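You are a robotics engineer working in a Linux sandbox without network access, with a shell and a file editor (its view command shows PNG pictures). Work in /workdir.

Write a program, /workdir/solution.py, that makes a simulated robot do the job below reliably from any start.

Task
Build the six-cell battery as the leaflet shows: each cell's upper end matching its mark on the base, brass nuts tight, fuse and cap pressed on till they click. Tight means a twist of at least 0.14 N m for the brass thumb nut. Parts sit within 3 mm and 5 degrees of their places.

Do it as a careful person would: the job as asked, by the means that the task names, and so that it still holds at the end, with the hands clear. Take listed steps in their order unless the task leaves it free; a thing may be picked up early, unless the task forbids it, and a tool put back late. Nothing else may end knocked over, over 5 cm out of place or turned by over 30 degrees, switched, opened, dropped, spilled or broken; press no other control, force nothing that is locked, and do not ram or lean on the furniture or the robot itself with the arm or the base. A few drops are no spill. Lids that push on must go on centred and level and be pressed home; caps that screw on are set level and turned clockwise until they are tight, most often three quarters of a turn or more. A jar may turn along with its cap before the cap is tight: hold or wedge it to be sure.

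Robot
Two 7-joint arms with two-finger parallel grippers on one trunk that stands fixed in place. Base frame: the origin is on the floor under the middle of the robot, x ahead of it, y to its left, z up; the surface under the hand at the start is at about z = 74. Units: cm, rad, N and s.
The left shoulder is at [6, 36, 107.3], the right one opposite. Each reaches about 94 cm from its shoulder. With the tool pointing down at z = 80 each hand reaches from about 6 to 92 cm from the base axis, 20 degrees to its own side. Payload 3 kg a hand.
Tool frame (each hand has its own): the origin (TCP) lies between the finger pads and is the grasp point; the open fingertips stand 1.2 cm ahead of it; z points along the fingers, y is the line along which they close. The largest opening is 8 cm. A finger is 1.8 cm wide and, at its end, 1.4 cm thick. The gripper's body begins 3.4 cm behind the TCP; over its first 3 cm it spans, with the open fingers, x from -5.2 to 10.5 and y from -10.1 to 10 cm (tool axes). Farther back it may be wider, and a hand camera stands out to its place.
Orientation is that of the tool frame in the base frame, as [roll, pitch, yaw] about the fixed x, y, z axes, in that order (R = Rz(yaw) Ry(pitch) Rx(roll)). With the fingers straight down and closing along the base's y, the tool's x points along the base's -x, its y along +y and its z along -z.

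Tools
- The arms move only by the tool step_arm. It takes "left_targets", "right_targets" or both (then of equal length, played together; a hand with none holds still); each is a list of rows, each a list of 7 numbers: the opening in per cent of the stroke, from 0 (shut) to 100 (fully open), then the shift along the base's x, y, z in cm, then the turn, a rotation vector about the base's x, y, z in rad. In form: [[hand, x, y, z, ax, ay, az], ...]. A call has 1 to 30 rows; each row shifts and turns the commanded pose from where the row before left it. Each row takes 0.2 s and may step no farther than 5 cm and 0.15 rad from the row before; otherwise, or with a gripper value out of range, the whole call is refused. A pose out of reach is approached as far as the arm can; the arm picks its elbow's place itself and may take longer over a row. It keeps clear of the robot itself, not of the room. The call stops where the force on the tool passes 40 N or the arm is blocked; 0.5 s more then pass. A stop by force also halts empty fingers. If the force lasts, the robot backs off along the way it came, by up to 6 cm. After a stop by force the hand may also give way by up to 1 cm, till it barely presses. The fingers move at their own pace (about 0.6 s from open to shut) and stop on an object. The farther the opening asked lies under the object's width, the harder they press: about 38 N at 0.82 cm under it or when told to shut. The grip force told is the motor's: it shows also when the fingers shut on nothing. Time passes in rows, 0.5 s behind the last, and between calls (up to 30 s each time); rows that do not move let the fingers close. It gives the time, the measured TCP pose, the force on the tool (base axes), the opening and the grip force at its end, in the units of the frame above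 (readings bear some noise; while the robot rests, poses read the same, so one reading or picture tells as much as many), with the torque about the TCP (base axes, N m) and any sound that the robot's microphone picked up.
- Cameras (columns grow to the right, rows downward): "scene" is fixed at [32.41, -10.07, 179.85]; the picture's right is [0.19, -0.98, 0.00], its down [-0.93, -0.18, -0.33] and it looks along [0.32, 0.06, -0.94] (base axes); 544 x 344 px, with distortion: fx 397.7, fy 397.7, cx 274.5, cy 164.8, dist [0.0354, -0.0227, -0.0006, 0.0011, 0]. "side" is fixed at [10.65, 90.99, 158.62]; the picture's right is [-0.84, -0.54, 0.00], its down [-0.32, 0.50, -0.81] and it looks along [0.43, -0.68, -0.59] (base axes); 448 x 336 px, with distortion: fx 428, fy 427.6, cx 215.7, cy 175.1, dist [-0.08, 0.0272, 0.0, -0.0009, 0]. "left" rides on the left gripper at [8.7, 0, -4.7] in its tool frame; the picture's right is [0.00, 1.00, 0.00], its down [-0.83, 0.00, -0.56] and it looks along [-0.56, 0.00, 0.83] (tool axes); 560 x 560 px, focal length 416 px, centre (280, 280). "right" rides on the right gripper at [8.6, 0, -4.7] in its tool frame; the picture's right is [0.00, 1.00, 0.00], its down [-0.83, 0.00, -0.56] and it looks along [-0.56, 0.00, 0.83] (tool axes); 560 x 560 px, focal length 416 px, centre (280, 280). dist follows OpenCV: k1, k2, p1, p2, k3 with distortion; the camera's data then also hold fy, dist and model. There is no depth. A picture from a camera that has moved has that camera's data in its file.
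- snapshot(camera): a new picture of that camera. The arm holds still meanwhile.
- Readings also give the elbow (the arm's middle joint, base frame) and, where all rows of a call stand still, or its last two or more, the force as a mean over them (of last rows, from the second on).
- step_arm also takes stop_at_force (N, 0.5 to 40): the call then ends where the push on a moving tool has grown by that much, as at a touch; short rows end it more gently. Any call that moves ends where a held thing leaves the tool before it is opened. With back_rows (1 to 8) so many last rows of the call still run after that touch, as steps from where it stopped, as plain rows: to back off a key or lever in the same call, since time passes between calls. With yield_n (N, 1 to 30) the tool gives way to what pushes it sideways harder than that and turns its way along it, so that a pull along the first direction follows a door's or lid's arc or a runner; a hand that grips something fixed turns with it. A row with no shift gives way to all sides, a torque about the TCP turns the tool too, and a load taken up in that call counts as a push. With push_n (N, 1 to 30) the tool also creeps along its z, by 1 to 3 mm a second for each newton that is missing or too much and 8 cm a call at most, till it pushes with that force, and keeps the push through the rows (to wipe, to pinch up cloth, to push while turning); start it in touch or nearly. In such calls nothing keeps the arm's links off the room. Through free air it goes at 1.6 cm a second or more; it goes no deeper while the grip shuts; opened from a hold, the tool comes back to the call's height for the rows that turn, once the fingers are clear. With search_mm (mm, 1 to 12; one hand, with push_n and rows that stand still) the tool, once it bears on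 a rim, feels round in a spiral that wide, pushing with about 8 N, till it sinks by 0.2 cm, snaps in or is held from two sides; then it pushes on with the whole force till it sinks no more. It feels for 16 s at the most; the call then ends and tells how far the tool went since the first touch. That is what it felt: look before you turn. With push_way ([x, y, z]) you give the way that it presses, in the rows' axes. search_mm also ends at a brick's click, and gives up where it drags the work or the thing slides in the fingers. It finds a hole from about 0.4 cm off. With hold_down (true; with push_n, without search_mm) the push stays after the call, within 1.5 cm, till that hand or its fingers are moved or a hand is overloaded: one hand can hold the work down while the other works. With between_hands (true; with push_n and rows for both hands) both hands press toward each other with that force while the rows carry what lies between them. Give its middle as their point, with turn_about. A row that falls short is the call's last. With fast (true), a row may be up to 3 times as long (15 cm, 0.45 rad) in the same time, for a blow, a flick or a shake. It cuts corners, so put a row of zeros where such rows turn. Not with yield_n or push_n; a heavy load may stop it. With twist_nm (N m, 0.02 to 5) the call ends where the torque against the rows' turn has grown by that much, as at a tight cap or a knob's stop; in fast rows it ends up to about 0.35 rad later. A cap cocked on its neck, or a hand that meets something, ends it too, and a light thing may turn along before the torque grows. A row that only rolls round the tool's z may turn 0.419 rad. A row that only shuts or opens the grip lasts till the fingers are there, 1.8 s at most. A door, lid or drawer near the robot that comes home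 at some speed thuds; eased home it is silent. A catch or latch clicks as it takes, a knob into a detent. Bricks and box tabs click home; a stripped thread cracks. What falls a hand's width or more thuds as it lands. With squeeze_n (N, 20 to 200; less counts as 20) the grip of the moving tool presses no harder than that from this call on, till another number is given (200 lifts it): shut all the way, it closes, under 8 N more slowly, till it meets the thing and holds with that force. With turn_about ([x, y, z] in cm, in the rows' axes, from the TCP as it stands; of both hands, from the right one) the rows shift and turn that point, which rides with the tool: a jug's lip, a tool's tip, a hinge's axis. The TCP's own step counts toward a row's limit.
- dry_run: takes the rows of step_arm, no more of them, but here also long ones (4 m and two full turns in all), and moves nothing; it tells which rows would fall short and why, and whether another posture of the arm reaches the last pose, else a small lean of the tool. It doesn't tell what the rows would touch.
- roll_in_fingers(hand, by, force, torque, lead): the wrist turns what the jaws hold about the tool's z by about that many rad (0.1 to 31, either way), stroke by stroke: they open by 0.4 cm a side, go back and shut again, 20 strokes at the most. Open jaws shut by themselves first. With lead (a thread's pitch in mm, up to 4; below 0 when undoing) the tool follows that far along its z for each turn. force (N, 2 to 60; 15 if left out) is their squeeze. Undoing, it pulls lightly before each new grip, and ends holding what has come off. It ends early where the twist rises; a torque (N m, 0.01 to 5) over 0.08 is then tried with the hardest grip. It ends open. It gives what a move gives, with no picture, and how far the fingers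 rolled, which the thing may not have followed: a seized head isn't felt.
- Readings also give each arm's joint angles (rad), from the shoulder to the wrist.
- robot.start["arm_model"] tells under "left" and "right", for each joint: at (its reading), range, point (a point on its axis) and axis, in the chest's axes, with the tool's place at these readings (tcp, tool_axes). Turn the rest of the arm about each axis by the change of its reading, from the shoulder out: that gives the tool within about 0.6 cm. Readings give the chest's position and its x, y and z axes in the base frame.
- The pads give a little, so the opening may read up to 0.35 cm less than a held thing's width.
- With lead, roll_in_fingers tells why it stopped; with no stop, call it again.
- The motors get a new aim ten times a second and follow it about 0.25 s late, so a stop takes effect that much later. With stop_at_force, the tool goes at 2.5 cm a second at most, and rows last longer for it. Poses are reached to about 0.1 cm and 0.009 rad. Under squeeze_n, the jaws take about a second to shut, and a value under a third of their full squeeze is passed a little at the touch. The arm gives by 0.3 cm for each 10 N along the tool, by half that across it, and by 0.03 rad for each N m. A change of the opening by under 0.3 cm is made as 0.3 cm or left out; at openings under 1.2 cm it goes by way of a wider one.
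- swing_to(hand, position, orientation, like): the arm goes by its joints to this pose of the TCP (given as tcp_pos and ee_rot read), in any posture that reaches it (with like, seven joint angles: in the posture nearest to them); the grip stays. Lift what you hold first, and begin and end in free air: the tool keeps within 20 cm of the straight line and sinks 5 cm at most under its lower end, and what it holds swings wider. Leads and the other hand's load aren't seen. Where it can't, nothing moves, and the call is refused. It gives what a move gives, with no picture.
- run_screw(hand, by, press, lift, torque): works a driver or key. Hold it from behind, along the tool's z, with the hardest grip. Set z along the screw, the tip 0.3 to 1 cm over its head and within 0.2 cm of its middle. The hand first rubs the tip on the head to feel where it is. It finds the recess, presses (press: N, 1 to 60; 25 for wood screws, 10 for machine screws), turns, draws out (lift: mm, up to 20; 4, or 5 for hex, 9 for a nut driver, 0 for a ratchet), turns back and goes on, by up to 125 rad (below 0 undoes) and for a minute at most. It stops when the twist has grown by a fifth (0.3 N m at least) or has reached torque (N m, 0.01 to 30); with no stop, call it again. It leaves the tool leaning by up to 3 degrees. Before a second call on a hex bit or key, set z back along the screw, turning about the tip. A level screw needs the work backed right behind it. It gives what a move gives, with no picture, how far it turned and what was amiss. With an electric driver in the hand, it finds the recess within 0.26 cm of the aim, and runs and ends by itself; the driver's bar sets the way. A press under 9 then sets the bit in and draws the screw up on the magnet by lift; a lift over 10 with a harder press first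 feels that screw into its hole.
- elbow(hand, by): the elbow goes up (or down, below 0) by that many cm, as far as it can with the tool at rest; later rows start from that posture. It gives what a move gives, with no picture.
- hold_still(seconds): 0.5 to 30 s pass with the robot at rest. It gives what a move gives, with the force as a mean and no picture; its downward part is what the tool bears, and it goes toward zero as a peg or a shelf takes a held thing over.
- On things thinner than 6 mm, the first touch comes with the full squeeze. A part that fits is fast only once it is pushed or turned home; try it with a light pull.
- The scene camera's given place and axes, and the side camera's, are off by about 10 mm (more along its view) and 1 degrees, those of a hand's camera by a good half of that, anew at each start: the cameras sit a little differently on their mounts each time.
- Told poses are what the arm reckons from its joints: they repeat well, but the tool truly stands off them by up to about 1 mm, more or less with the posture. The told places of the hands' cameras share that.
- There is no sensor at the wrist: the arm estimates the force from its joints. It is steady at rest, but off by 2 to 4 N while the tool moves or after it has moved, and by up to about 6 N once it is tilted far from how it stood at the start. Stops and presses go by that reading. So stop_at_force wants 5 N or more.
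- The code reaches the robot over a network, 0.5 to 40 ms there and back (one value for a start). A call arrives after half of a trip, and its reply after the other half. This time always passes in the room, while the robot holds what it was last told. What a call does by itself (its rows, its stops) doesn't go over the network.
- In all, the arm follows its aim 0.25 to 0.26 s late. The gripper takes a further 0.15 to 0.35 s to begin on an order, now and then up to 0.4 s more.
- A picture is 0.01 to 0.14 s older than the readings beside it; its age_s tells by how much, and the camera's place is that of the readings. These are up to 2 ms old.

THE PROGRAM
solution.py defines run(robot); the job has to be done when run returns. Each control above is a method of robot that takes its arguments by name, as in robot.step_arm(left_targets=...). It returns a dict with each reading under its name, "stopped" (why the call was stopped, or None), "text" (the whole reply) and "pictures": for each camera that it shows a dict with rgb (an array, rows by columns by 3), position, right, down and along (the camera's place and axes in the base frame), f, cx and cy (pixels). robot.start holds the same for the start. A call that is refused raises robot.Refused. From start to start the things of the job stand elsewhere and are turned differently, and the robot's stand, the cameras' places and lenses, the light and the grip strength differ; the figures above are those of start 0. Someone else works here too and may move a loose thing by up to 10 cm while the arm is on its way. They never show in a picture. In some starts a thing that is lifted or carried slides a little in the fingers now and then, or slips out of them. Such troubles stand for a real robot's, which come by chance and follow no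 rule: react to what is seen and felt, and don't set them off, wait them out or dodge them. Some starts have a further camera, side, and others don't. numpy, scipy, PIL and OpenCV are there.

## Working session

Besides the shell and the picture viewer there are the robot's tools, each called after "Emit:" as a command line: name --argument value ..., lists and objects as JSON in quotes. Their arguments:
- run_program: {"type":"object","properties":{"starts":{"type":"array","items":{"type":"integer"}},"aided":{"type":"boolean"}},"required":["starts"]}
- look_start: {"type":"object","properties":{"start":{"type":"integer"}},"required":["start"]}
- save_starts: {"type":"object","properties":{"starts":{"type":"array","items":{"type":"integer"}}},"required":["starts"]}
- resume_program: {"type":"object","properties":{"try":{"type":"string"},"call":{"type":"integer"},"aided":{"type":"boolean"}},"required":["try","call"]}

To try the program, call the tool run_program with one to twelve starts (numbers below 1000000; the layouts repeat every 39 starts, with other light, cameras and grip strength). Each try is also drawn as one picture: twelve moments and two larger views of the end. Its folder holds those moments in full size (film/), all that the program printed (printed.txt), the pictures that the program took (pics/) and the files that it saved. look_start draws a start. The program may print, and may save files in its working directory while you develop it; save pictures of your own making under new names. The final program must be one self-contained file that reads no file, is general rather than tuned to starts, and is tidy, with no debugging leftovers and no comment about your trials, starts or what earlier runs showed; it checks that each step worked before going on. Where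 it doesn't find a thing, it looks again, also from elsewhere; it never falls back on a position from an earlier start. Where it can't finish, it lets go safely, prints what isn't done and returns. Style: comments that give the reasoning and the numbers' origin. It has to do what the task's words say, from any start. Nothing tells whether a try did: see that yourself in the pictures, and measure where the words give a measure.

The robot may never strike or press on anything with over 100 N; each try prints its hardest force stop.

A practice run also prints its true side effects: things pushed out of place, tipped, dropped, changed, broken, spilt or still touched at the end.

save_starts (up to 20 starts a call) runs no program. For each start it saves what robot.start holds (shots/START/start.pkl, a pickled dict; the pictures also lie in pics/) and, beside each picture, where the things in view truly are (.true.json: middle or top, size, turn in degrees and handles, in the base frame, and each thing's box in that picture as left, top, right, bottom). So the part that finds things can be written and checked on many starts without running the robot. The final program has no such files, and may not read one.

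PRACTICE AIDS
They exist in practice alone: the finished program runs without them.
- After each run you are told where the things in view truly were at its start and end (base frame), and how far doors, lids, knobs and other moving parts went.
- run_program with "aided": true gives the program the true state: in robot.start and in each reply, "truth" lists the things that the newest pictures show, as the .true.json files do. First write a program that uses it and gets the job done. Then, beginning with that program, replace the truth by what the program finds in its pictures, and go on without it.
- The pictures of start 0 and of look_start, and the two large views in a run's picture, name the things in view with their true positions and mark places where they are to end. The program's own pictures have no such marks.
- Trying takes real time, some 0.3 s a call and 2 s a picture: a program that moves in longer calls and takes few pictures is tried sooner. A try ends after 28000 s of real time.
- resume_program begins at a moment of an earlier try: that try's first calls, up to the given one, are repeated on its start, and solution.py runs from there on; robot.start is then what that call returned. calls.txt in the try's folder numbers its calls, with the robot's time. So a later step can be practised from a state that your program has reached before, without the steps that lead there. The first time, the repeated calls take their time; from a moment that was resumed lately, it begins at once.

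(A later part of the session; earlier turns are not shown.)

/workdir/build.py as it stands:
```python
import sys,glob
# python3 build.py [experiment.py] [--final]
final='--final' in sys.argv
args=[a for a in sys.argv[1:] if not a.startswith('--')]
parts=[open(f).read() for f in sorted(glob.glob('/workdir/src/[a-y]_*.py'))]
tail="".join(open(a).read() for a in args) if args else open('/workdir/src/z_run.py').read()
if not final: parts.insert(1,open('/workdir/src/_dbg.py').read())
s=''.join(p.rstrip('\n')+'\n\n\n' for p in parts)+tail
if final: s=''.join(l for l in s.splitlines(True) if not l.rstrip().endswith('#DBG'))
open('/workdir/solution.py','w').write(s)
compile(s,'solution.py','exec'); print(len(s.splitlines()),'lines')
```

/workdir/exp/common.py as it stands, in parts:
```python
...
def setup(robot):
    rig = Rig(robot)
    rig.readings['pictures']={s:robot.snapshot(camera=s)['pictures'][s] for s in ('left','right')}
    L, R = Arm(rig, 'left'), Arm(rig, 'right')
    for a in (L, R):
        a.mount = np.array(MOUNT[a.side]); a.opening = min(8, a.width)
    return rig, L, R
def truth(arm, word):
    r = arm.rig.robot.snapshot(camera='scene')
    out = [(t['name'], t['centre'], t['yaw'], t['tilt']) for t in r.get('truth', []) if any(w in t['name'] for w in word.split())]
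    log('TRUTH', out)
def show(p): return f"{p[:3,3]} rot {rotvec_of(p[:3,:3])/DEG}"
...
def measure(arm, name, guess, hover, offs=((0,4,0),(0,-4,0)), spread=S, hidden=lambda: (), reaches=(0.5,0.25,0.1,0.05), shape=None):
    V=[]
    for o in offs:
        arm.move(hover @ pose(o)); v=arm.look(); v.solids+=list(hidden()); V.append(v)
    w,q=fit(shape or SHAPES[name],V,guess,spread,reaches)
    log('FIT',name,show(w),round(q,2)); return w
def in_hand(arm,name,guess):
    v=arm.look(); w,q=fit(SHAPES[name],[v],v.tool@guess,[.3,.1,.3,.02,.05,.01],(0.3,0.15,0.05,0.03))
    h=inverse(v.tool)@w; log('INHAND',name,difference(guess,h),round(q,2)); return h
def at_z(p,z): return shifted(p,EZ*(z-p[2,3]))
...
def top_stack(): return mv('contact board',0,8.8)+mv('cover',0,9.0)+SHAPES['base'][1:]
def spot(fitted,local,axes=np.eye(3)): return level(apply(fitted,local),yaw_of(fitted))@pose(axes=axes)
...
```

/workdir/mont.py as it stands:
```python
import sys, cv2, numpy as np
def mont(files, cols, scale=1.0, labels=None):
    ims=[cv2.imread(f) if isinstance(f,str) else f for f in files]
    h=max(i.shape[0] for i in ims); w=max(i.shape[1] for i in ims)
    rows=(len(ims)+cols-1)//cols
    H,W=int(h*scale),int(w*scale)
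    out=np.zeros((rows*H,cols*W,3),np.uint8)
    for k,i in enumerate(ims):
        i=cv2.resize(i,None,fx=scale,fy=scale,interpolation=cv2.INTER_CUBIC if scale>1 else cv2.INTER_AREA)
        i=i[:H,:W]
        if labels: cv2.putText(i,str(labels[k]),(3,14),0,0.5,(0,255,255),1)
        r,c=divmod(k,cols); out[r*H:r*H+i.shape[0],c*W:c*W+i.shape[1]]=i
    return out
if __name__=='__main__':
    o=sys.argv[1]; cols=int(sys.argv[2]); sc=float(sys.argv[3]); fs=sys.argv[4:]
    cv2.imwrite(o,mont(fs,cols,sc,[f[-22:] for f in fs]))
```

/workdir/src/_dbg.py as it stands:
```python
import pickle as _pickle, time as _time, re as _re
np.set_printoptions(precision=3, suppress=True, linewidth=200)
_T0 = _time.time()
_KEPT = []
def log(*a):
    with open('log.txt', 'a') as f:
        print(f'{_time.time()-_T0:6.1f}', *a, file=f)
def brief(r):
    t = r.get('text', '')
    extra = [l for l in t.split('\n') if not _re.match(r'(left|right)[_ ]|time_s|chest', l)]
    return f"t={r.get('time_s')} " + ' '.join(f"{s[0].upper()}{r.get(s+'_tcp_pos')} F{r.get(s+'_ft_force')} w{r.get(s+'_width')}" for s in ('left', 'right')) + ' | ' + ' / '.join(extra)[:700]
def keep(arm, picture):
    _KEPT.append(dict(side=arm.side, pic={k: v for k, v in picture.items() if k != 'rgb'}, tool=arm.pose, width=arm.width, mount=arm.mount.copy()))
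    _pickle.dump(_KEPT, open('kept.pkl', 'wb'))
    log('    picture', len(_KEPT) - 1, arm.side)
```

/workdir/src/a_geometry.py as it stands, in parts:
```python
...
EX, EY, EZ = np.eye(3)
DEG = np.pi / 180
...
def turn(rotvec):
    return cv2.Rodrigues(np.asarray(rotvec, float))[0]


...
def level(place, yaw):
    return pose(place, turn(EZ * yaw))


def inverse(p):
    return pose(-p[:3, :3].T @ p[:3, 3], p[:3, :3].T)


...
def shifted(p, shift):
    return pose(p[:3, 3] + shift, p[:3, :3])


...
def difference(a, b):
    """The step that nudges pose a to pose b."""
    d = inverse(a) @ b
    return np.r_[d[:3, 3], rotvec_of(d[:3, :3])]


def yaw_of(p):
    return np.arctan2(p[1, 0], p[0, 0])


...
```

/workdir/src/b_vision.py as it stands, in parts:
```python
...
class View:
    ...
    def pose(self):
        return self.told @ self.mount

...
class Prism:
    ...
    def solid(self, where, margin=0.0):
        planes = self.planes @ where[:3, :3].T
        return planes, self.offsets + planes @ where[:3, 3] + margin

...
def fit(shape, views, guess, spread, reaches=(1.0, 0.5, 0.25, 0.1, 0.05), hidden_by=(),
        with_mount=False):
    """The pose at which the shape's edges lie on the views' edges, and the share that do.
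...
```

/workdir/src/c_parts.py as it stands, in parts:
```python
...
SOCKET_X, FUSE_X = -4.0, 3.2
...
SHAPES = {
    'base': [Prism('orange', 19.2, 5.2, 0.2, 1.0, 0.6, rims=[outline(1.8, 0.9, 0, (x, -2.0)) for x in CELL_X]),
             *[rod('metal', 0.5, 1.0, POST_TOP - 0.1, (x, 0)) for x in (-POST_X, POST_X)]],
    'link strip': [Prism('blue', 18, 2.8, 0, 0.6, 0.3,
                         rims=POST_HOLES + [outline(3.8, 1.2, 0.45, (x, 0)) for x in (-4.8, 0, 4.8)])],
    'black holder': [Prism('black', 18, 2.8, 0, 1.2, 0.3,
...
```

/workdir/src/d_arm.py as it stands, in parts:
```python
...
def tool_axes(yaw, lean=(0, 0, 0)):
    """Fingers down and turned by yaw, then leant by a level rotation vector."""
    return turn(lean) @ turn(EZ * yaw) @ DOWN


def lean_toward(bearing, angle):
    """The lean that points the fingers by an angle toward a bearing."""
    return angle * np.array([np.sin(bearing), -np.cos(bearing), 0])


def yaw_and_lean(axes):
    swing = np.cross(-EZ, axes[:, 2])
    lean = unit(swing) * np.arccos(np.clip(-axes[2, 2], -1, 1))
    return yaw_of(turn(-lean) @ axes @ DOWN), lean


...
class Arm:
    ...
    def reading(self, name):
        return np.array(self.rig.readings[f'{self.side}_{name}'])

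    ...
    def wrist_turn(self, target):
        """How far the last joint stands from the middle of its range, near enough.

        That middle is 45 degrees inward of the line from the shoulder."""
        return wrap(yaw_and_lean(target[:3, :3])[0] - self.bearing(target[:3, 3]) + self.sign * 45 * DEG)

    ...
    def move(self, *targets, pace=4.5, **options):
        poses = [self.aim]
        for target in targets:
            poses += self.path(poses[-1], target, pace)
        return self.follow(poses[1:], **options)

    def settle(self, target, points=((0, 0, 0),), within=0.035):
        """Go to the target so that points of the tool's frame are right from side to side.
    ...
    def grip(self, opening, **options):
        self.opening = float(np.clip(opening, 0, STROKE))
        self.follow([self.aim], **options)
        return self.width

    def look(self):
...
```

View /workdir/tmp/m.png

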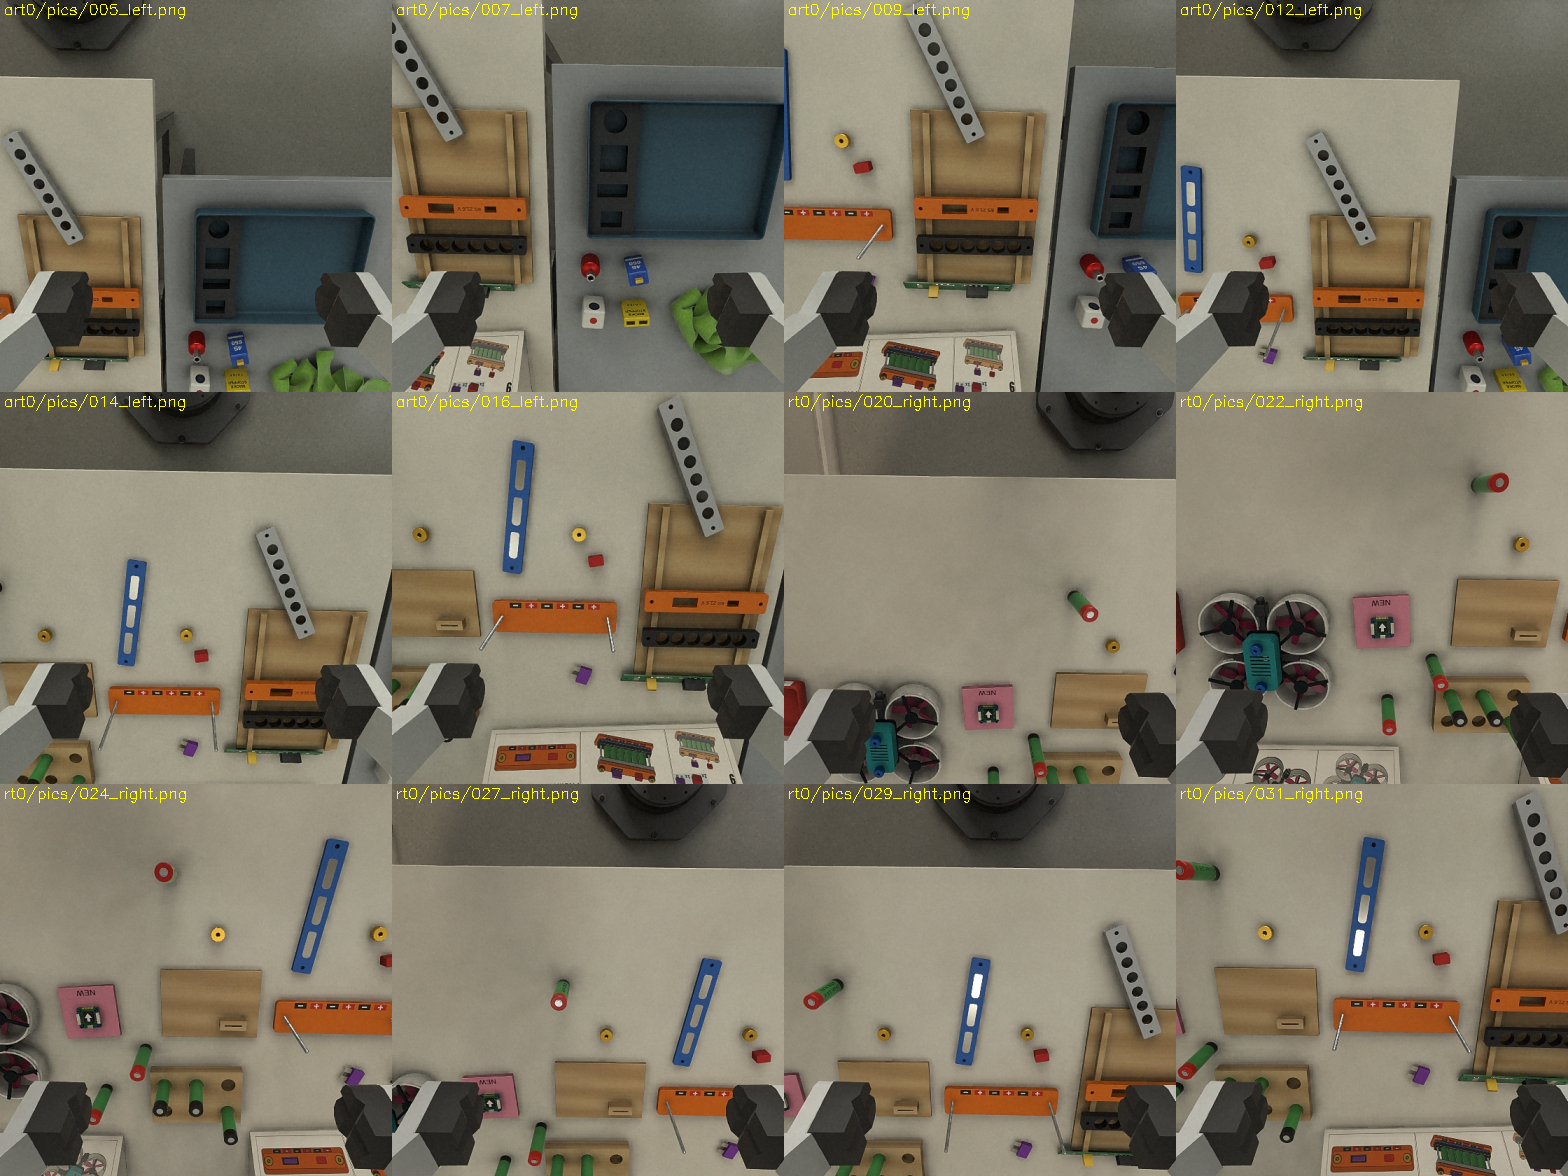

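```bash
cd /workdir; python3 - <<'E'
import pickle
T=pickle.load(open('tmp/truth.pkl','rb'))
for s in range(39):
    d={}
    for t in T[s]: d.setdefault(t['name'],[]).append(t)
    def f(t): return f"({t['centre'][0]:.0f},{t['centre'][1]:.0f},{t['foot_top_z'][0]-74:.1f}|{t['yaw']:.0f}"+(f"/t{t['tilt']}" if t['tilt'] not in (0,) else '')+")"
    print(s,' '.join(k+''.join(f(t) for t in d.get(n,[])) for k,n in (('B','battery base'),('L','link strip'),('K','black cell holder'),('G','grey cell holder'),('P','contact board'),('C','battery cover'),('F','purple fuse'),('cap','red socket cap'),('N','brass thumb nut'))))
E
```

```text
0 B(73,-1,0.0|-91) L(57,-6,0.0|-9) K(76,22,1.4|-91) G(52,18,0.0|26/t3) P(85,19,0.0|88/t36) C(70,22,1.4|-91) F(84,3,0.0|160/t90) cap(64,5,0.0|99) N(61,-20,0.0|-132)(60,3,0.0|81)
1 B(44,-0,0.0|-173) L(62,21,1.4|-102) K(74,15,0.6|73/t4) G(54,27,0.0|-83/t6) P(79,10,0.0|-102/t9) C(68,20,1.4|-102) F(51,-13,0.0|86/t90) cap(71,-34,0.0|-7) N(88,-31,0.0|163)(49,-27,0.0|71)
2 B(63,10,0.0|-90) L(58,32,1.4|-90) K(70,32,1.4|-90) G(51,23,0.0|109/t18) P(76,31,1.4|88) C(64,32,1.4|-90) F(70,10,0.0|-103/t90) cap(49,2,0.6|166) N(56,-16,0.0|-83)(62,-18,0.0|-92)
3 B(63,15,0.0|-90) L(58,37,1.4|-90) K(70,26,0.0|-88/t6) G(53,32,0.6|88/t4) P(76,37,1.4|-90) C(64,43,0.6|-83/t4) F(56,12,0.0|11/t90) cap(59,-16,0.0|-127) N(76,9,0.0|-26)(42,8,0.0|-29)
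4 B(68,8,0.0|-175) L(70,42,0.6|92/t4) K(53,36,0.0|56/t5) G(48,22,0.0|-176) P(79,44,0.6|-91/t5) C(69,20,0.0|140) F(84,18,0.0|-37/t90) cap(42,-7,0.0|17) N(49,-7,0.0|-166)(55,15,0.0|108)
5 B(68,-8,0.0|-176) L(41,16,0.0|-113) K(75,17,1.4|-90) G(64,19,1.4|94) P(83,20,0.6|93/t3) C(69,17,1.4|-90) F(60,3,0.0|11/t90) cap(71,-39,0.0|128) N(84,-20,0.0|120)(72,-15,0.0|170)
6 B(72,3,0.0|-118) L(62,27,1.4|-91) K(69,24,0.6|-89/t4) G(46,26,0.0|-79) P(80,27,1.4|-91) C(53,8,0.0|-31) F(47,-12,-0.2|39/t80) cap(92,-22,0.0|-8) N(58,-23,0.0|-147)(85,-27,0.0|-143)
7 B(52,2,0.0|26) L(48,25,1.4|-89) K(60,25,1.4|-89) G(39,32,0.0|-89/t33) P(66,26,1.4|-89) C(54,25,1.4|-89) F(50,-8,0.0|-164/t93) cap(64,11,0.0|-9) N(66,5,0.0|134)(37,-13,0.0|43)
8 B(65,-0,0.0|-96) L(49,22,1.4|-94) K(61,21,1.4|-94) G(41,12,0.0|89/t7) P(67,21,1.4|-94) C(55,22,1.4|-94) F(52,5,0.0|125/t90) cap(85,-28,0.0|-9) N(47,3,0.0|-138)(73,9,0.0|-38)
9 B(54,0,0.0|-175) L(54,16,1.4|-92) K(66,16,1.4|-92) G(46,20,0.0|120/t5) P(72,16,1.4|-92) C(60,16,1.4|-92) F(83,-34,0.0|139/t90) cap(49,-38,0.0|102) N(73,-38,0.0|97)(36,-16,0.0|77)
10 B(63,-4,0.0|-83) L(67,12,0.6|-159/t7) K(50,-3,0.0|42) G(72,-3,0.0|-96) P(82,22,0.0|2/t3) C(49,20,0.0|65/t6) F(78,-4,0.0|99/t90) cap(74,-15,0.0|158) N(44,-20,0.0|-119)(82,-34,0.0|-137)
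11 B(40,14,0.0|-89) L(57,4,0.0|167) K(76,23,0.6|-83/t3) G(58,20,1.4|-88) P(67,24,0.6|87/t4) C(62,-5,0.0|12) F(80,-8,0.0|93/t90) cap(74,4,0.0|-24) N(45,-8,0.0|130)(83,-33,0.0|-161)
12 B(59,-1,0.0|-102) L(58,21,1.4|87) K(70,22,1.4|-90) G(46,24,0.0|133/t3) P(76,22,1.4|-90) C(64,22,1.4|-90) F(50,9,0.0|-35/t90) cap(72,7,0.0|44) N(48,-2,0.0|84)(52,-6,0.0|106)
13 B(74,14,0.0|-95) L(61,47,0.0|-3/t15) K(74,36,1.4|-93) G(49,32,0.0|157/t20) P(80,36,1.4|-93) C(49,14,0.0|-129) F(60,6,0.0|100/t90) cap(90,-17,0.0|96) N(64,-12,0.6|92)(76,-23,0.0|-83)
14 B(66,2,0.0|-8) L(59,26,1.4|-87) K(71,29,0.6|86/t3) G(44,1,0.0|-1) P(45,19,0.0|-177/t2) C(45,34,0.0|72) F(51,-7,0.0|176/t96) cap(55,-19,0.6|-169) N(79,-14,0.0|-15)(38,-24,0.0|-107)
15 B(62,12,0.0|-18) L(60,32,1.4|-91) K(72,32,1.4|-91) G(35,26,0.0|91) P(78,32,1.4|-91) C(66,32,1.4|-91) F(45,27,0.0|111/t90) cap(59,-17,0.0|94/t20) N(79,12,0.0|-57)(47,-7,0.0|5)
16 B(64,4,0.0|-86) L(57,29,1.4|76) K(67,28,1.4|-90) G(42,26,0.0|155/t8) P(72,29,1.4|-95) C(46,2,0.0|-38) F(36,-20,0.0|-102/t90) cap(42,-15,0.0|-27) N(58,0,0.0|54)(44,-8,0.0|90)
17 B(71,16,0.0|89) L(53,39,0.0|84) K(80,37,1.4|-90) G(47,23,0.0|-19) P(86,37,1.4|-90) C(74,37,1.4|-90) F(45,-3,0.0|105/t90) cap(58,13,0.0|-143) N(80,18,0.0|-82)(53,9,0.0|63)
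18 B(61,-3,0.0|-29) L(63,22,1.4|-89) K(75,22,1.4|-89) G(47,14,0.0|164/t2) P(82,9,0.0|93/t5) C(69,22,1.4|-89) F(50,-14,0.0|119/t90) cap(55,7,0.0|116) N(76,-6,0.0|138)(64,-28,-0.2|-120/t13)
19 B(54,-0,0.0|-22) L(59,21,1.4|-86) K(71,22,1.4|-86) G(53,21,1.4|-86) P(43,22,0.0|86) C(65,22,1.4|-86) F(68,1,0.0|179/t90) cap(68,-32,0.0|-131) N(75,2,0.0|114)(39,-19,0.0|28)
20 B(68,5,0.0|-94) L(56,26,0.0|43/t5) K(69,32,0.6|83/t4) G(53,14,0.0|-20) P(88,27,1.4|-86) C(76,26,1.4|-86) F(54,-26,0.0|21/t90) cap(62,7,0.0|169) N(81,10,0.0|15)(75,-19,0.0|-9)
21 B(69,4,0.0|-28) L(58,22,1.4|-90) K(70,22,1.4|-90) G(49,8,0.0|89/t13) P(76,22,1.4|-90) C(64,22,1.4|-90) F(44,-9,0.0|-122/t90) cap(66,-32,0.0|-150) N(51,-4,0.0|-106)(43,4,0.0|-160)
22 B(64,5,0.0|-172) L(56,26,1.4|-95) K(70,27,1.4|-92) G(38,18,0.0|-31) P(78,32,0.6|-93/t4) C(64,27,1.4|-92) F(42,-23,0.0|5/t90) cap(50,12,0.0|-110) N(65,-2,0.0|64)(49,6,0.0|94)
23 B(53,12,0.0|164) L(58,32,1.4|-90) K(70,32,1.4|-90) G(52,39,0.6|91/t5) P(76,32,1.4|-90) C(64,32,1.4|-90) F(50,-15,0.0|-27/t109) cap(53,-20,0.0|-172) N(79,-21,0.0|29)(74,9,0.0|-145)
24 B(70,4,0.0|172) L(63,32,1.4|-90) K(72,32,1.4|62) G(44,29,0.0|-102) P(81,32,1.4|-90) C(44,11,0.0|-9) F(63,13,0.0|-131/t90) cap(56,4,0.0|88) N(57,13,0.0|4)(56,-3,-0.3|85/t44)
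25 B(66,0,0.0|-88) L(57,23,1.4|-90) K(69,23,1.4|-90) G(46,29,0.0|58/t16) P(75,23,1.4|-90) C(42,2,0.0|-27) F(41,-8,0.0|16/t90) cap(83,-21,0.0|123) N(48,-31,0.0|-169)(58,-2,0.0|-34)
26 B(39,-7,0.0|-71) L(58,22,1.4|-90) K(66,1,0.0|-82) G(49,27,0.0|90/t15) P(79,27,0.0|-93/t32) C(64,22,1.4|-90) F(68,-36,0.0|145/t90) cap(74,2,0.0|54) N(72,-4,0.0|-97)(50,10,0.0|6)
27 B(65,-1,0.0|-68) L(54,-1,0.0|89) K(78,30,0.0|-173/t7) G(47,20,0.0|-55/t6) P(75,15,1.4|92) C(63,23,1.4|-90) F(42,7,0.0|93/t90) cap(40,-14,0.0|119) N(76,-1,0.0|-139)(62,-18,0.6|114)
28 B(69,-5,0.0|-92) L(52,-4,0.0|-57) K(75,17,1.4|-90) G(46,16,0.0|81) P(81,17,1.4|-90) C(69,17,1.4|-90) F(66,-30,0.6|-179/t90) cap(82,-8,0.0|-165) N(80,2,0.0|-173)(47,-20,0.0|-21)
29 B(67,12,0.0|8) L(58,32,1.4|-92) K(41,19,0.0|57) G(39,38,0.0|-52) P(73,34,0.6|-118/t4) C(64,32,1.4|-92) F(39,-12,0.0|75/t90) cap(42,5,0.0|-138) N(43,-1,0.0|125)(63,2,0.0|-124)
30 B(47,10,0.0|55) L(75,10,0.0|53) K(75,32,1.4|-90) G(52,38,0.0|125/t4) P(81,32,1.4|-90) C(69,32,1.4|-90) F(51,-4,0.0|38/t90) cap(58,-4,0.6|0) N(48,-12,0.0|108)(84,3,0.0|-151)
31 B(67,6,0.0|-90) L(63,27,1.4|-90) K(75,27,1.4|-90) G(48,10,0.0|-20) P(81,27,1.4|-90) C(51,28,0.0|91) F(55,-2,0.0|-50/t90) cap(73,6,0.0|170) N(78,-0,0.0|-169)(48,3,0.0|18)
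32 B(59,5,0.0|-102) L(57,26,1.4|-88) K(69,27,1.4|-88) G(39,17,0.0|-8) P(76,32,0.6|-103/t4) C(63,32,0.6|99/t4) F(44,-18,0.0|150/t90) cap(48,3,0.0|-25) N(58,-29,-0.2|-80/t21)(43,1,0.0|177)
33 B(63,0,0.0|-90) L(45,-3,0.0|9) K(69,6,0.0|-92/t5) G(45,18,0.0|15/t2) P(76,22,1.4|-89) C(54,27,0.4|-167/t14) F(46,-17,0.0|-168/t90) cap(42,-29,0.0|-20) N(68,-32,0.0|-142)(39,-17,0.0|111)
34 B(64,15,0.0|0) L(58,37,1.4|-90) K(70,37,1.4|-90) G(46,21,0.0|94) P(76,37,1.4|-90) C(64,37,1.4|-90) F(65,22,0.0|126/t90) cap(53,-6,0.6|41) N(77,-16,0.0|-100)(36,10,0.0|-2)
35 B(74,-5,0.0|-86) L(55,10,0.0|-98) K(80,17,1.4|-92) G(62,18,1.4|-92) P(86,17,1.4|-92) C(71,21,0.6|-87/t4) F(54,-16,0.6|124/t90) cap(92,-34,0.0|107) N(61,-0,0.0|91)(83,-1,0.0|-37)
36 B(62,-1,0.0|-95) L(57,22,1.4|-90) K(69,22,1.4|-90) G(39,-0,0.0|153) P(75,22,1.4|-90) C(63,22,1.4|-90) F(79,-6,0.0|29/t90) cap(71,-7,0.0|94) N(54,-5,0.0|130)(51,1,0.0|-24)
37 B(70,-2,0.0|-156) L(54,25,1.4|97) K(68,20,1.4|-81) G(47,19,0.0|82/t6) P(79,27,0.0|-176/t25) C(63,19,1.4|-81) F(72,-39,0.0|-61/t90) cap(51,-3,0.0|-41) N(80,-24,0.0|103)(61,-26,0.6|96)
38 B(60,-4,0.0|173) L(58,22,1.4|-90) K(51,16,0.0|-107/t26) G(76,2,0.0|-83) P(72,29,1.4|73) C(64,22,1.4|-90) F(66,6,0.0|-46/t90) cap(46,-8,0.0|134) N(45,9,0.0|-155)(50,-31,0.0|-62)
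```

```bash
cd /workdir; cat > exp/e8.py <<'E'
UP=pose((0,0,0),turn(-np.pi/2*EX))@pose((0,-0.4,-0.45))   # lying frame -> upright, origin under the body
def run(robot):
    rig,L,R=setup(robot)
    base=level([62.5,-1.2,74.0],-95.4*DEG)
    name='fuse'; w=level([78.8,-5.7,74],29*DEG); R.opening=5
    R.move(at_z(R.aim,96),pose([70,-10,96],tool_axes(29*DEG)))
    G=pose([0,0,1.3],tool_axes(0))
    w=measure(R,name,w,at_z(w@G,91)@pose([3,0,0]),offs=((0,-4,0),(0,2,0)),spread=[.5,.5,.5,.005,.005,.1]); w=level(w[:3,3],yaw_of(w))
    R.move(at_z(w@G,88),shifted(w@G,3*EZ)); R.move(w@G,stop_at_force=6)
    log('W',R.grip(0)); R.move(at_z(R.aim,92)); in_hand(R,name,inverse(G))
    w=level([45,-18,74.1],-40*DEG); R.move(at_z(w@G,92),shifted(w@G,2*EZ)); R.move(w@G,stop_at_force=6); R.grip(4.5); R.move(at_z(R.aim,90))
    w=measure(R,name,w,at_z(w@G,90),spread=[.5,.5,.5,.005,.005,.1]); w=level(w[:3,3],yaw_of(w)); truth(R,'fuse')
    a=35*DEG
    G=pose([0,-.9,.08+.9*np.sin(a)+1.2*np.cos(a)],tool_axes(-90*DEG,lean_toward(90*DEG,a)))
    R.move(at_z(w@G,90),shifted(w@G,3*EZ)); R.look(); ok=R.move(w@G,stop_at_force=6); R.look()
    log('W',ok,R.grip(0)); R.look(); R.move(shifted(R.aim,2*EZ),pace=1); R.move(at_z(R.aim,92)); held=in_hand(R,name,inverse(G)); truth(R,'fuse')
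    for flip in (0,np.pi):
        goal=lambda z: spot(base,[FUSE_X,0,z],turn(EZ*flip))@UP@inverse(held)
        if goal(12)[0,2]>0: break
    log('goal',yaw_and_lean(goal(12)[:3,:3]),R.wrist_turn(goal(12)))
    R.move(goal(21)@pose([0,0,-5])); held=in_hand(R,name,held)
    V=[]
    for o in ((-3,4,0),(-3,-4,0),(-6,0,0)):
        R.move(shifted(goal(20),o)); v=R.look(); v.solids+=[p.solid(R.pose@held,.05) for p in SHAPES[name]]; V.append(v)
    b2,q=fit(top_stack(),V,base,S,(0.5,.25,.1,.05)); log('FIT',show(b2),q)
    if q>.3: base=b2
    R.move(goal(14)); R.settle(goal(12.1),[held[:3,3]]); held=in_hand(R,name,held)
    for f in (7,14):
        ok=R.move(goal(10.4),pace=.15,stop_at_force=f); log('OK',f,ok,difference(base@pose([FUSE_X,0,0],turn(EZ*flip)),R.pose@held@inverse(UP))); in_hand(R,name,held); truth(R,'fuse base')
E
python3 build.py exp/common.py exp/e8.py
```

```text
649 lines
```

Emit:
resume_program --try "016_start36" --call 338 --aided true

```text
start 36: the program ran to its end; ended at 399 s after 51 calls; force stops 1, the hardest at 40 N; side effects: pack board is still touched; picture: runs/017_start36/film.png
truly, at the start (base frame, cm): battery base middle [62.4, -1.3, 79.4], turned -95.0 degrees; link strip middle [57.1, 22.3, 75.7], turned -90.0 degrees; black cell holder middle [69.1, 22.4, 76.0], turned -90.0 degrees; grey cell holder middle [39.3, -0.4, 74.6], turned 153.0 degrees; contact board middle [75.1, 22.4, 76.4], turned -90.0 degrees; battery cover middle [63.1, 22.4, 75.9], turned -90.0 degrees; lithium cell middle [46.2, -10.5, 77.5], turned 89.0 degrees; lithium cell middle [68.6, -20.6, 78.1], turned -93.0 degrees; lithium cell middle [79.9, -24.5, 77.5], turned -46.0 degrees; lithium cell middle [74.1, -15.7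, 78.1], turned -93.0 degrees; lithium cell middle [73.9, -2.3, 77.5], turned -17.0 degrees; lithium cell middle [68.4, -25.8, 78.1], turned -93.0 degrees; brass thumb nut middle [53.7, -4.9, 74.6], turned 130.0 degrees; brass thumb nut middle [51.0, 0.9, 74.6], turned -24.0 degrees; purple fuse middle [78.8, -5.7, 74.4], turned 29.0 degrees; red socket cap middle [71.4, -7.3, 74.8], turned 94.0 degrees
truly, at the end (base frame, cm): battery base middle [62.5, -1.2, 79.4], turned -95.0 degrees; link strip middle [62.5, -1.2, 75.3], turned -95.0 degrees; black cell holder middle [62.5, -1.2, 76.2], turned -96.0 degrees; grey cell holder middle [62.5, -1.2, 82.2], turned -95.0 degrees; contact board middle [62.5, -1.2, 83.8], turned -95.0 degrees; battery cover middle [62.5, -1.3, 83.5], turned -95.0 degrees; lithium cell middle [63.1, 4.8, 79.1], turned 153.0 degrees; lithium cell middle [62.9, 2.4, 79.1], turned -98.0 degrees; lithium cell middle [62.2, -4.8, 79.1], turned -51.0 degrees; lithium cell middle [61.9, -7.2, 79.1], turned -98.0 degrees; lithium cell middle [62.6, 0.0, 79.1], turned 96.0 degrees; lithium cell middle [62.4, -2.4, 79.1], turned -99.0 degrees; brass thumb nut middle [53.7, -4.9, 74.6], turned 130.0 degrees; brass thumb nut middle [51.0, 0.9, 74.6], turned -24.0 degrees; purple fuse middle [44.8, -18.2, 74.4], turned -40.0 degrees; red socket cap middle [62.8, 2.7, 85.0], turned -96.0 degrees
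```

```bash
cd /workdir; ./lg | cut -c1-330 | tail -60; python3 mont.py tmp/m.png 4 0.6 $(ls runs/017_start36/pics/*_right.png | sort -t/ -k4 -n | tail -12)
```

```text
  47.6     step_arm {'right_targets': 2} t=347.5 L[39.92, 49.99, 108.03] F[1.5, -0.1, 1.7] w4.75 R[75.17, -5.47, 91.04] F[0.3, 0.8, 0.5] w5.0 | stops so far: 1, the hardest at 40 N
  48.0     picture 1 right
  48.0 FIT fuse [78.863 -5.511 73.945] rot [ 0.049  0.035 28.159] 0.89
  48.6     step_arm {'right_targets': 5} t=349.3 L[39.96, 49.94, 108.03] F[1.4, -0.6, 1.9] w4.75 R[78.83, -5.57, 78.29] F[0.1, 1.0, 0.9] w5.0 | stops so far: 1, the hardest at 40 N
  49.2     step_arm {'right_targets': 1, 'stop_at_force': 6} t=351.0 L[39.96, 49.95, 108.03] F[1.2, -0.6, 2.2] w4.75 R[78.86, -5.66, 75.3] F[0.4, -0.2, 2.2] w5.0 | stops so far: 1, the hardest at 40 N
  49.8     step_arm {'right_targets': 1} t=352.7 L[39.96, 49.94, 108.03] F[1.1, -0.7, 2.2] w4.75 R[78.88, -5.65, 75.31] F[1.6, -0.5, 1.1] w3.11 | stops so far: 1, the hardest at 40 N
  49.8 W 3.11
  51.2     step_arm {'right_targets': 4} t=354.7 L[39.95, 49.94, 108.03] F[0.5, -0.2, 1.7] w4.75 R[78.9, -5.53, 91.99] F[0.8, -1.0, -0.6] w3.11 | stops so far: 1, the hardest at 40 N
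  51.6     picture 2 right
  51.6 INHAND fuse [ 0.152  0.009 -0.014 -0.012  0.023 -0.008] 0.78
  53.6     step_arm {'right_targets': 13} t=358.7 L[39.98, 49.98, 108.04] F[0.0, 0.4, 1.5] w4.75 R[45.04, -18.08, 77.43] F[0.1, 0.4, 0.0] w3.11 | stops so far: 1, the hardest at 40 N
  54.3     step_arm {'right_targets': 1, 'stop_at_force': 6} t=360.1 L[39.96, 49.99, 108.04] F[-0.2, 0.3, 1.6] w4.75 R[44.94, -18.17, 75.46] F[0.5, -0.4, -0.9] w3.11 | stops so far: 1, the hardest at 40 N
  54.6     step_arm {'right_targets': 1} t=361.0 L[39.97, 49.99, 108.03] F[0.0, 0.4, 1.5] w4.75 R[44.94, -18.17, 75.45] F[0.9, -0.4, -0.6] w4.52 | stops so far: 1, the hardest at 40 N
  55.0     step_arm {'right_targets': 4} t=362.3 L[39.98, 49.98, 108.03] F[-0.2, 0.2, 1.9] w4.75 R[45.02, -18.17, 90.05] F[0.3, -0.5, -1.1] w4.52 | stops so far: 1, the hardest at 40 N
  55.3     step_arm {'right_targets': 1} t=363.0 L[39.94, 49.98, 108.06] F[0.0, -0.2, 2.0] w4.75 R[47.52, -15.01, 90.07] F[1.1, -1.1, 0.4] w4.52 | stops so far: 1, the hardest at 40 N
  55.7     picture 3 right
  56.0     step_arm {'right_targets': 2} t=364.0 L[39.96, 49.96, 108.05] F[0.4, 0.6, 1.7] w4.75 R[42.49, -21.2, 90.04] F[2.6, -0.3, -0.5] w4.52 | stops so far: 1, the hardest at 40 N
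  56.3     picture 4 right
  56.4 FIT fuse [ 44.957 -17.99   73.975] rot [  0.079  -0.045 -40.215] 0.8
  56.7 TRUTH [('purple fuse', [44.8, -18.2, 74.4], -40.0, 90)]
  58.7     step_arm {'right_targets': 30} t=371.4 L[39.91, 49.97, 108.06] F[0.8, -0.5, 1.3] w4.75 R[43.93, -19.3, 90.03] F[0.2, 2.0, 1.3] w4.52 | stops so far: 1, the hardest at 40 N
  59.5     step_arm {'right_targets': 11} t=374.2 L[39.92, 49.98, 108.06] F[1.9, -0.7, 1.6] w4.75 R[44.46, -18.92, 81.4] F[-0.7, 2.1, 1.6] w4.52 | stops so far: 1, the hardest at 40 N
  59.9     picture 5 right
  60.2     step_arm {'right_targets': 2, 'stop_at_force': 6} t=375.1 L[39.93, 49.94, 108.06] F[1.6, -0.3, 1.7] w4.75 R[44.57, -18.92, 80.64] F[-0.1, 1.2, 2.9] w4.52 | stops so far: 1, the hardest at 40 N
  60.5     picture 6 right
  60.8     step_arm {'right_targets': 1} t=376.5 L[39.93, 49.96, 108.06] F[1.7, -0.3, 1.9] w4.75 R[44.58, -18.96, 80.66] F[-0.2, 1.6, 1.6] w0.0 | stops so far: 1, the hardest at 40 N
  60.8 W False 0.0
  61.2     picture 7 right
  61.5     step_arm {'right_targets': 3} t=377.7 L[39.94, 49.96, 108.05] F[1.7, -0.3, 1.5] w4.75 R[44.52, -18.9, 82.65] F[-2.1, 0.7, 0.6] w0.0 | stops so far: 1, the hardest at 40 N
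  61.9     step_arm {'right_targets': 3} t=378.9 L[39.95, 49.97, 108.05] F[1.5, 0.1, 1.6] w4.75 R[44.63, -18.96, 92.0] F[-1.3, -0.6, 0.9] w0.0 | stops so far: 1, the hardest at 40 N
  62.2     picture 8 right
  62.2 INHAND fuse [-0. -0. -0.  0. -0. -0.] 0.0
  62.5 TRUTH [('purple fuse', [44.8, -18.2, 74.4], -40.0, 90)]
  62.5 goal (np.float64(-0.09424777960769386), array([-0.09 , -0.956,  0.   ])) -1.402196831031738
  64.3     step_arm {'right_targets': 30} t=385.5 L[39.95, 49.96, 108.05] F[0.2, 0.5, 1.9] w4.75 R[55.0, -6.27, 97.96] F[-1.0, 2.1, -1.6] w0.0 | stops so far: 1, the hardest at 40 N
  64.8     step_arm {'right_targets': 6} t=387.2 L[39.95, 49.95, 108.06] F[1.8, 0.1, 2.2] w4.75 R[57.16, -3.79, 99.2] F[-2.2, 0.9, -2.1] w0.0 | stops so far: 1, the hardest at 40 N
  65.2     picture 9 right
  65.2 INHAND fuse [-0. -0. -0. -0. -0.  0.] 0.0
  65.5     step_arm {'right_targets': 2} t=388.2 L[39.95, 49.97, 108.06] F[1.8, 0.3, 2.1] w4.75 R[58.2, -0.2, 95.25] F[-1.1, 1.4, -1.9] w0.0 | stops so far: 1, the hardest at 40 N
  65.9     picture 10 right
  66.3     step_arm {'right_targets': 2} t=389.9 L[39.94, 49.97, 108.05] F[2.5, 0.4, 1.8] w4.75 R[58.25, -8.12, 95.35] F[-2.9, 2.5, -3.9] w0.0 | stops so far: 1, the hardest at 40 N
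  66.6     picture 11 right
  67.0     step_arm {'right_targets': 2} t=391.6 L[39.91, 49.99, 108.05] F[1.6, 0.1, 1.7] w4.75 R[55.3, -4.22, 95.27] F[-1.2, 2.5, -1.6] w0.0 | stops so far: 1, the hardest at 40 N
  67.4     picture 12 right
  67.5 FIT [62.442 -0.919 74.11 ] rot [  0.074   0.206 -95.288] 0.5619047619047619
  67.7     step_arm {'right_targets': 2} t=392.7 L[39.92, 49.99, 108.05] F[0.7, -0.1, 1.5] w4.75 R[61.15, -3.87, 89.39] F[-3.2, 3.3, 0.0] w0.0 | stops so far: 1, the hardest at 40 N
  68.1     step_arm {'right_targets': 1} t=394.2 L[39.94, 49.98, 108.03] F[0.5, -0.1, 1.4] w4.75 R[61.23, -3.89, 87.55] F[-4.3, 3.5, -2.4] w0.0 | stops so far: 1, the hardest at 40 N
  68.4     step_arm {'right_targets': 2} t=395.1 L[39.93, 49.98, 108.03] F[0.4, 0.0, 1.4] w4.75 R[61.08, -4.09, 87.48] F[-2.4, 2.6, -1.7] w0.0 | stops so far: 1, the hardest at 40 N
  68.8     picture 13 right
  68.8 INHAND fuse [ 0.023  0.109 -0.089 -0.003  0.003  0.001] 0.12
  71.5     step_arm {'right_targets': 11, 'stop_at_force': 7} t=398.1 L[39.94, 49.97, 108.04] F[0.8, 0.1, 1.3] w4.75 R[61.09, -3.9, 86.0] F[-3.6, 2.1, 5.3] w0.0 | stops so far: 1, the hardest at 40 N
  71.5 OK 7 True [ 0.248 -0.086 10.478 -0.002 -0.005 -0.001]
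  72.0     picture 14 right
  72.0 INHAND fuse [ 0.  0.  0.  0. -0.  0.] 0.0
  72.6 TRUTH [('battery base', [62.5, -1.2, 79.4], -95.0, 0), ('purple fuse', [44.8, -18.2, 74.4], -40.0, 90)]
  76.5     step_arm {'right_targets': 1, 'stop_at_force': 14} t=398.9 L[39.93, 49.98, 108.03] F[0.3, 0.1, 1.2] w4.75 R[61.03, -3.94, 86.0] F[-3.4, 1.6, 3.2] w0.0 | stops so far: 1, the hardest at 40 N
  76.5 OK 14 True [ 0.199 -0.035 10.483 -0.004 -0.001  0.001]
  77.0     picture 15 right
  77.0 INHAND fuse [-0. -0. -0.  0.  0.  0.] 0.0
  77.6 TRUTH [('battery base', [62.5, -1.2, 79.4], -95.0, 0), ('purple fuse', [44.8, -18.2, 74.4], -40.0, 90)]
```

View /workdir/tmp/m.png

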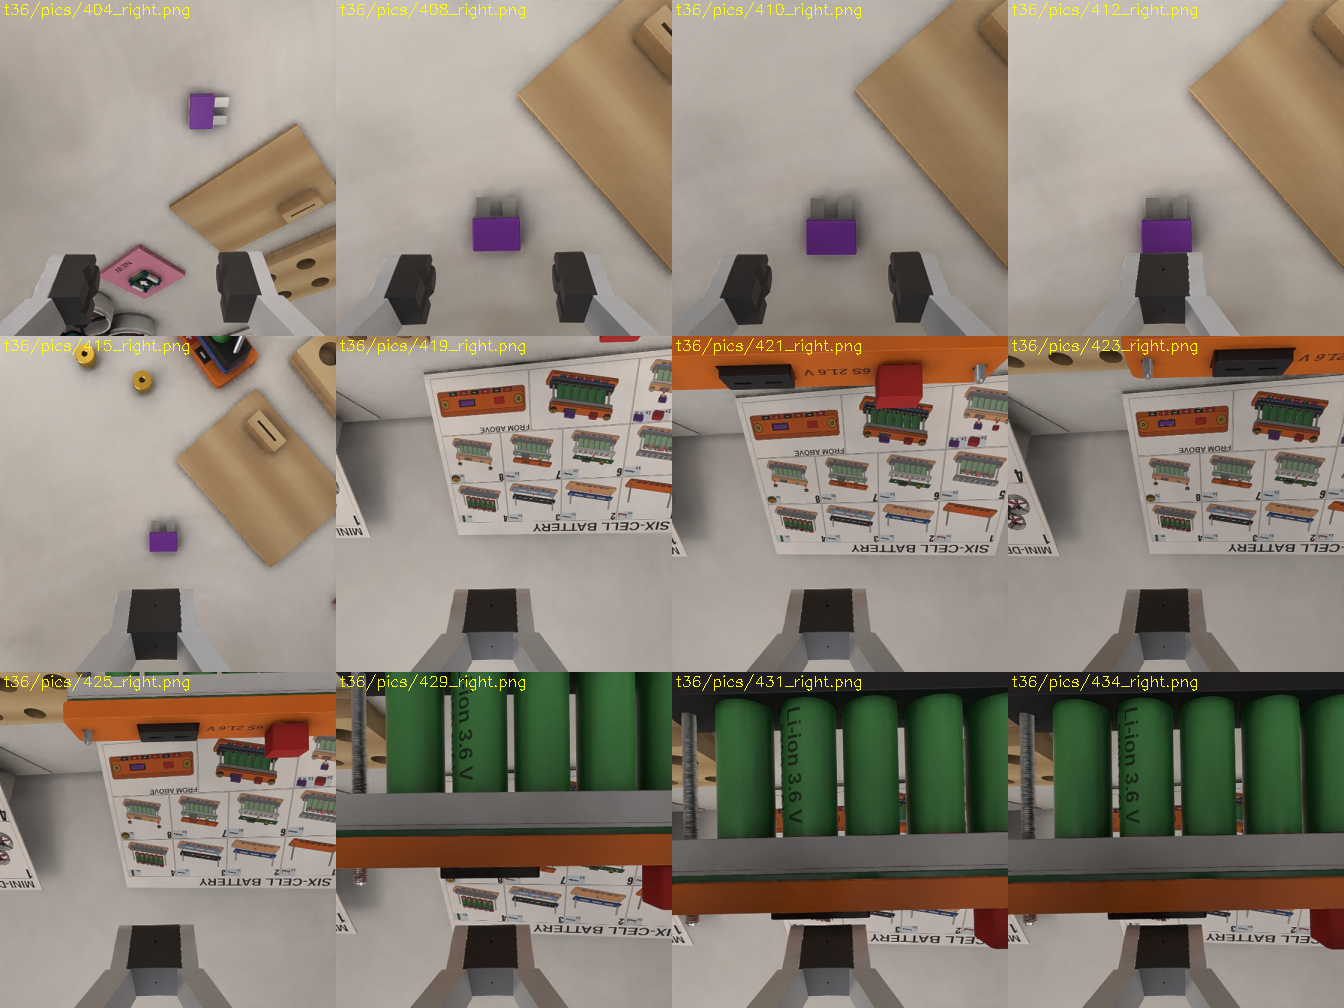

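```bash
cd /workdir; python3 - <<'E'
import pickle
s=pickle.load(open('shots/36/start.pkl','rb'))
print(s.keys())
import json
for side in ('right','left'):
  m=s['arm_model'][side]
  print(m if not isinstance(m,dict) else json.dumps(m)[:1500])
print(s['right_joint angles'])
E
sed -n 1,5p runs/017_start36/calls.txt | cut -c1-300; tail -32 runs/017_start36/calls.txt | cut -c1-200
```

```text
dict_keys(['stopped', 'text', 'time_s', 'left_tcp_pos', 'left_ee_rot', 'left_ft_force', 'left_wrist_torque', 'left_width', 'left_gripper_force', 'left_joint angles', 'left_elbow', 'right_tcp_pos', 'right_ee_rot', 'right_ft_force', 'right_wrist_torque', 'right_width', 'right_gripper_force', 'right_joint angles', 'right_elbow', 'chest position', 'chest axes', 'pictures', 'arm_model'])
{"at": [0.11484, -0.01728, 0.08116, 2.13367, 0.00192, 1.02329, 0.19426], "range": [[-2.86234, 2.86234], [-1.72788, 1.72788], [-2.86234, 2.86234], [0.10472, 3.03687], [-2.86234, 2.86234], [-0.57596, 3.12414], [-3.64774, 2.07694]], "point": [[6.0, -36.0, 0.0], [6.0, -36.0, 0.0], [5.46, -36.06, 31.6], [13.55, -34.46, 31.74], [49.95, -27.25, 18.86], [49.95, -27.25, 18.86], [58.6, -25.54, 8.18]], "axis": [[0.0, 0.0, 1.0], [-0.1145, 0.9934, 0.0], [-0.0172, -0.002, 0.9999], [-0.1947, 0.9809, -0.0014], [0.8386, 0.1657, -0.519], [-0.1938, 0.981, 0.0002], [0.0018, 0.0005, -1.0]], "slides": [false, false, false, false, false, false, false], "tcp": [58.62, -25.53, -1.82], "tool_axes": [[-1.0, -0.0008, -0.0018], [-0.0008, 1.0, 0.0005], [0.0018, 0.0005, -1.0]]}
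{"at": [0.1323, 0.16319, 0.10297, 1.7188, -0.01676, 1.2596, 0.23894], "range": [[-2.86234, 2.86234], [-1.72788, 1.72788], [-2.86234, 2.86234], [0.10472, 3.03687], [-2.86234, 2.86234], [-0.57596, 3.12414], [-3.64774, 2.07694]], "point": [[6.0, 36.0, 0.0], [6.0, 36.0, 0.0], [11.09, 35.32, 31.18], [19.0, 33.41, 29.85], [57.01, 24.29, 25.98], [57.01, 24.29, 25.98], [65.56, 22.19, 15.28]], "axis": [[0.0, 0.0, -1.0], [0.132, 0.9913, 0.0], [-0.161, 0.0214, -0.9867], [0.2319, 0.9726, -0.0167], [-0.9251, 0.2258, 0.3054], [0.2369, 0.9715, -0.0007], [-0.0006, 0.0009, 1.0]], "slides": [false, false, false, false, false, false, false], "tcp": [65.57, 22.18, 5.28], "tool_axes": [[-1.0, 0.0002, -0.0006], [0.0002, 1.0, -0.0009], [0.0006, -0.0009, -1.0]]}
[0.115, -0.017, 0.082, 2.133, 0.002, 1.023, 0.194]
1 2.3 s step_arm
2 5.2 s step_arm
3 5.3 s snapshot
4 6.2 s step_arm
5 6.2 s snapshot
358 364.0 s snapshot
359 364.1 s snapshot
360 371.4 s step_arm
361 374.2 s step_arm
362 374.3 s snapshot
363 375.1 s step_arm
364 375.2 s snapshot
365 376.5 s step_arm
366 376.5 s snapshot
367 377.7 s step_arm
368 378.9 s step_arm
369 378.9 s snapshot
370 379.0 s snapshot
371 385.5 s step_arm
372 387.2 s step_arm
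373 387.3 s snapshot
374 388.2 s step_arm
375 388.2 s snapshot
376 389.9 s step_arm
377 389.9 s snapshot
378 391.6 s step_arm
379 391.7 s snapshot
380 392.7 s step_arm
381 394.2 s step_arm
382 395.1 s step_arm
383 395.1 s snapshot
384 398.1 s step_arm
385 398.1 s snapshot
386 398.1 s snapshot
387 398.9 s step_arm
388 398.9 s snapshot
389 398.9 s snapshot
```

```bash
cd /workdir; cat > exp/e8.py <<'E'
UP=pose((0,0,0),turn(-np.pi/2*EX))@pose((0,-0.4,-0.45))   # lying frame -> upright, origin under the body
def run(robot):
    rig,L,R=setup(robot)
    base=level([62.5,-1.0,74.0],-95.4*DEG)
    name='fuse'; w=level([44.957,-17.99,73.975],-40.2*DEG); R.opening=4.5
    a=23*DEG
    G=pose([0,-.8,.08+.9*np.sin(a)+1.2*np.cos(a)],tool_axes(90*DEG,lean_toward(90*DEG,a)))
    R.move(at_z(w@G,90),shifted(w@G,3*EZ)); R.look(); ok=R.move(w@G,stop_at_force=6); R.look(); log(R.reading('joint angles'))
    log('W',ok,R.grip(0)); R.look(); R.move(shifted(R.aim,2*EZ),pace=1); R.move(at_z(R.aim,92)); held=in_hand(R,name,inverse(G)); truth(R,'fuse')
    if R.width<2: return
    for flip in (0,np.pi):
        goal=lambda z: spot(base,[FUSE_X,0,z],turn(EZ*flip))@UP@inverse(held)
        if goal(12)[0,2]>0: break
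    log('goal',yaw_and_lean(goal(12)[:3,:3]),R.wrist_turn(goal(12)))
    R.move(goal(18)); held=in_hand(R,name,held); log(R.reading('joint angles'))
    V=[]
    for o in ((0,4,0),(0,-4,0),(-3,0,0)):
        R.move(shifted(goal(15),o)); v=R.look(); v.solids+=[p.solid(R.pose@held,.05) for p in SHAPES[name]]; V.append(v)
    b2,q=fit(top_stack(),V,base,S,(0.5,.25,.1,.05)); log('FIT',show(b2),q)
    if q>.3: base=b2
    R.move(goal(14)); R.settle(goal(12.1),[held[:3,3]]); held=in_hand(R,name,held); log(R.reading('joint angles'))
    for f in (7,14):
        ok=R.move(goal(10.4),pace=.15,stop_at_force=f); log('OK',f,ok,difference(base@pose([FUSE_X,0,0],turn(EZ*flip)),R.pose@held@inverse(UP))); in_hand(R,name,held); truth(R,'fuse base')
E
python3 build.py exp/common.py exp/e8.py
cat > lg <<'E'
#!/bin/bash
# prints the newest run's log, only the moving arm's part
d=$(ls -d /workdir/runs/${1:-*}* | sort | tail -1)
sed -E 's/ \| stops so far: [0-9]+, the hardest at [0-9]+ N//; s/step_arm \{//; s/_targets//' $d/log.txt
E
```

```text
643 lines
```

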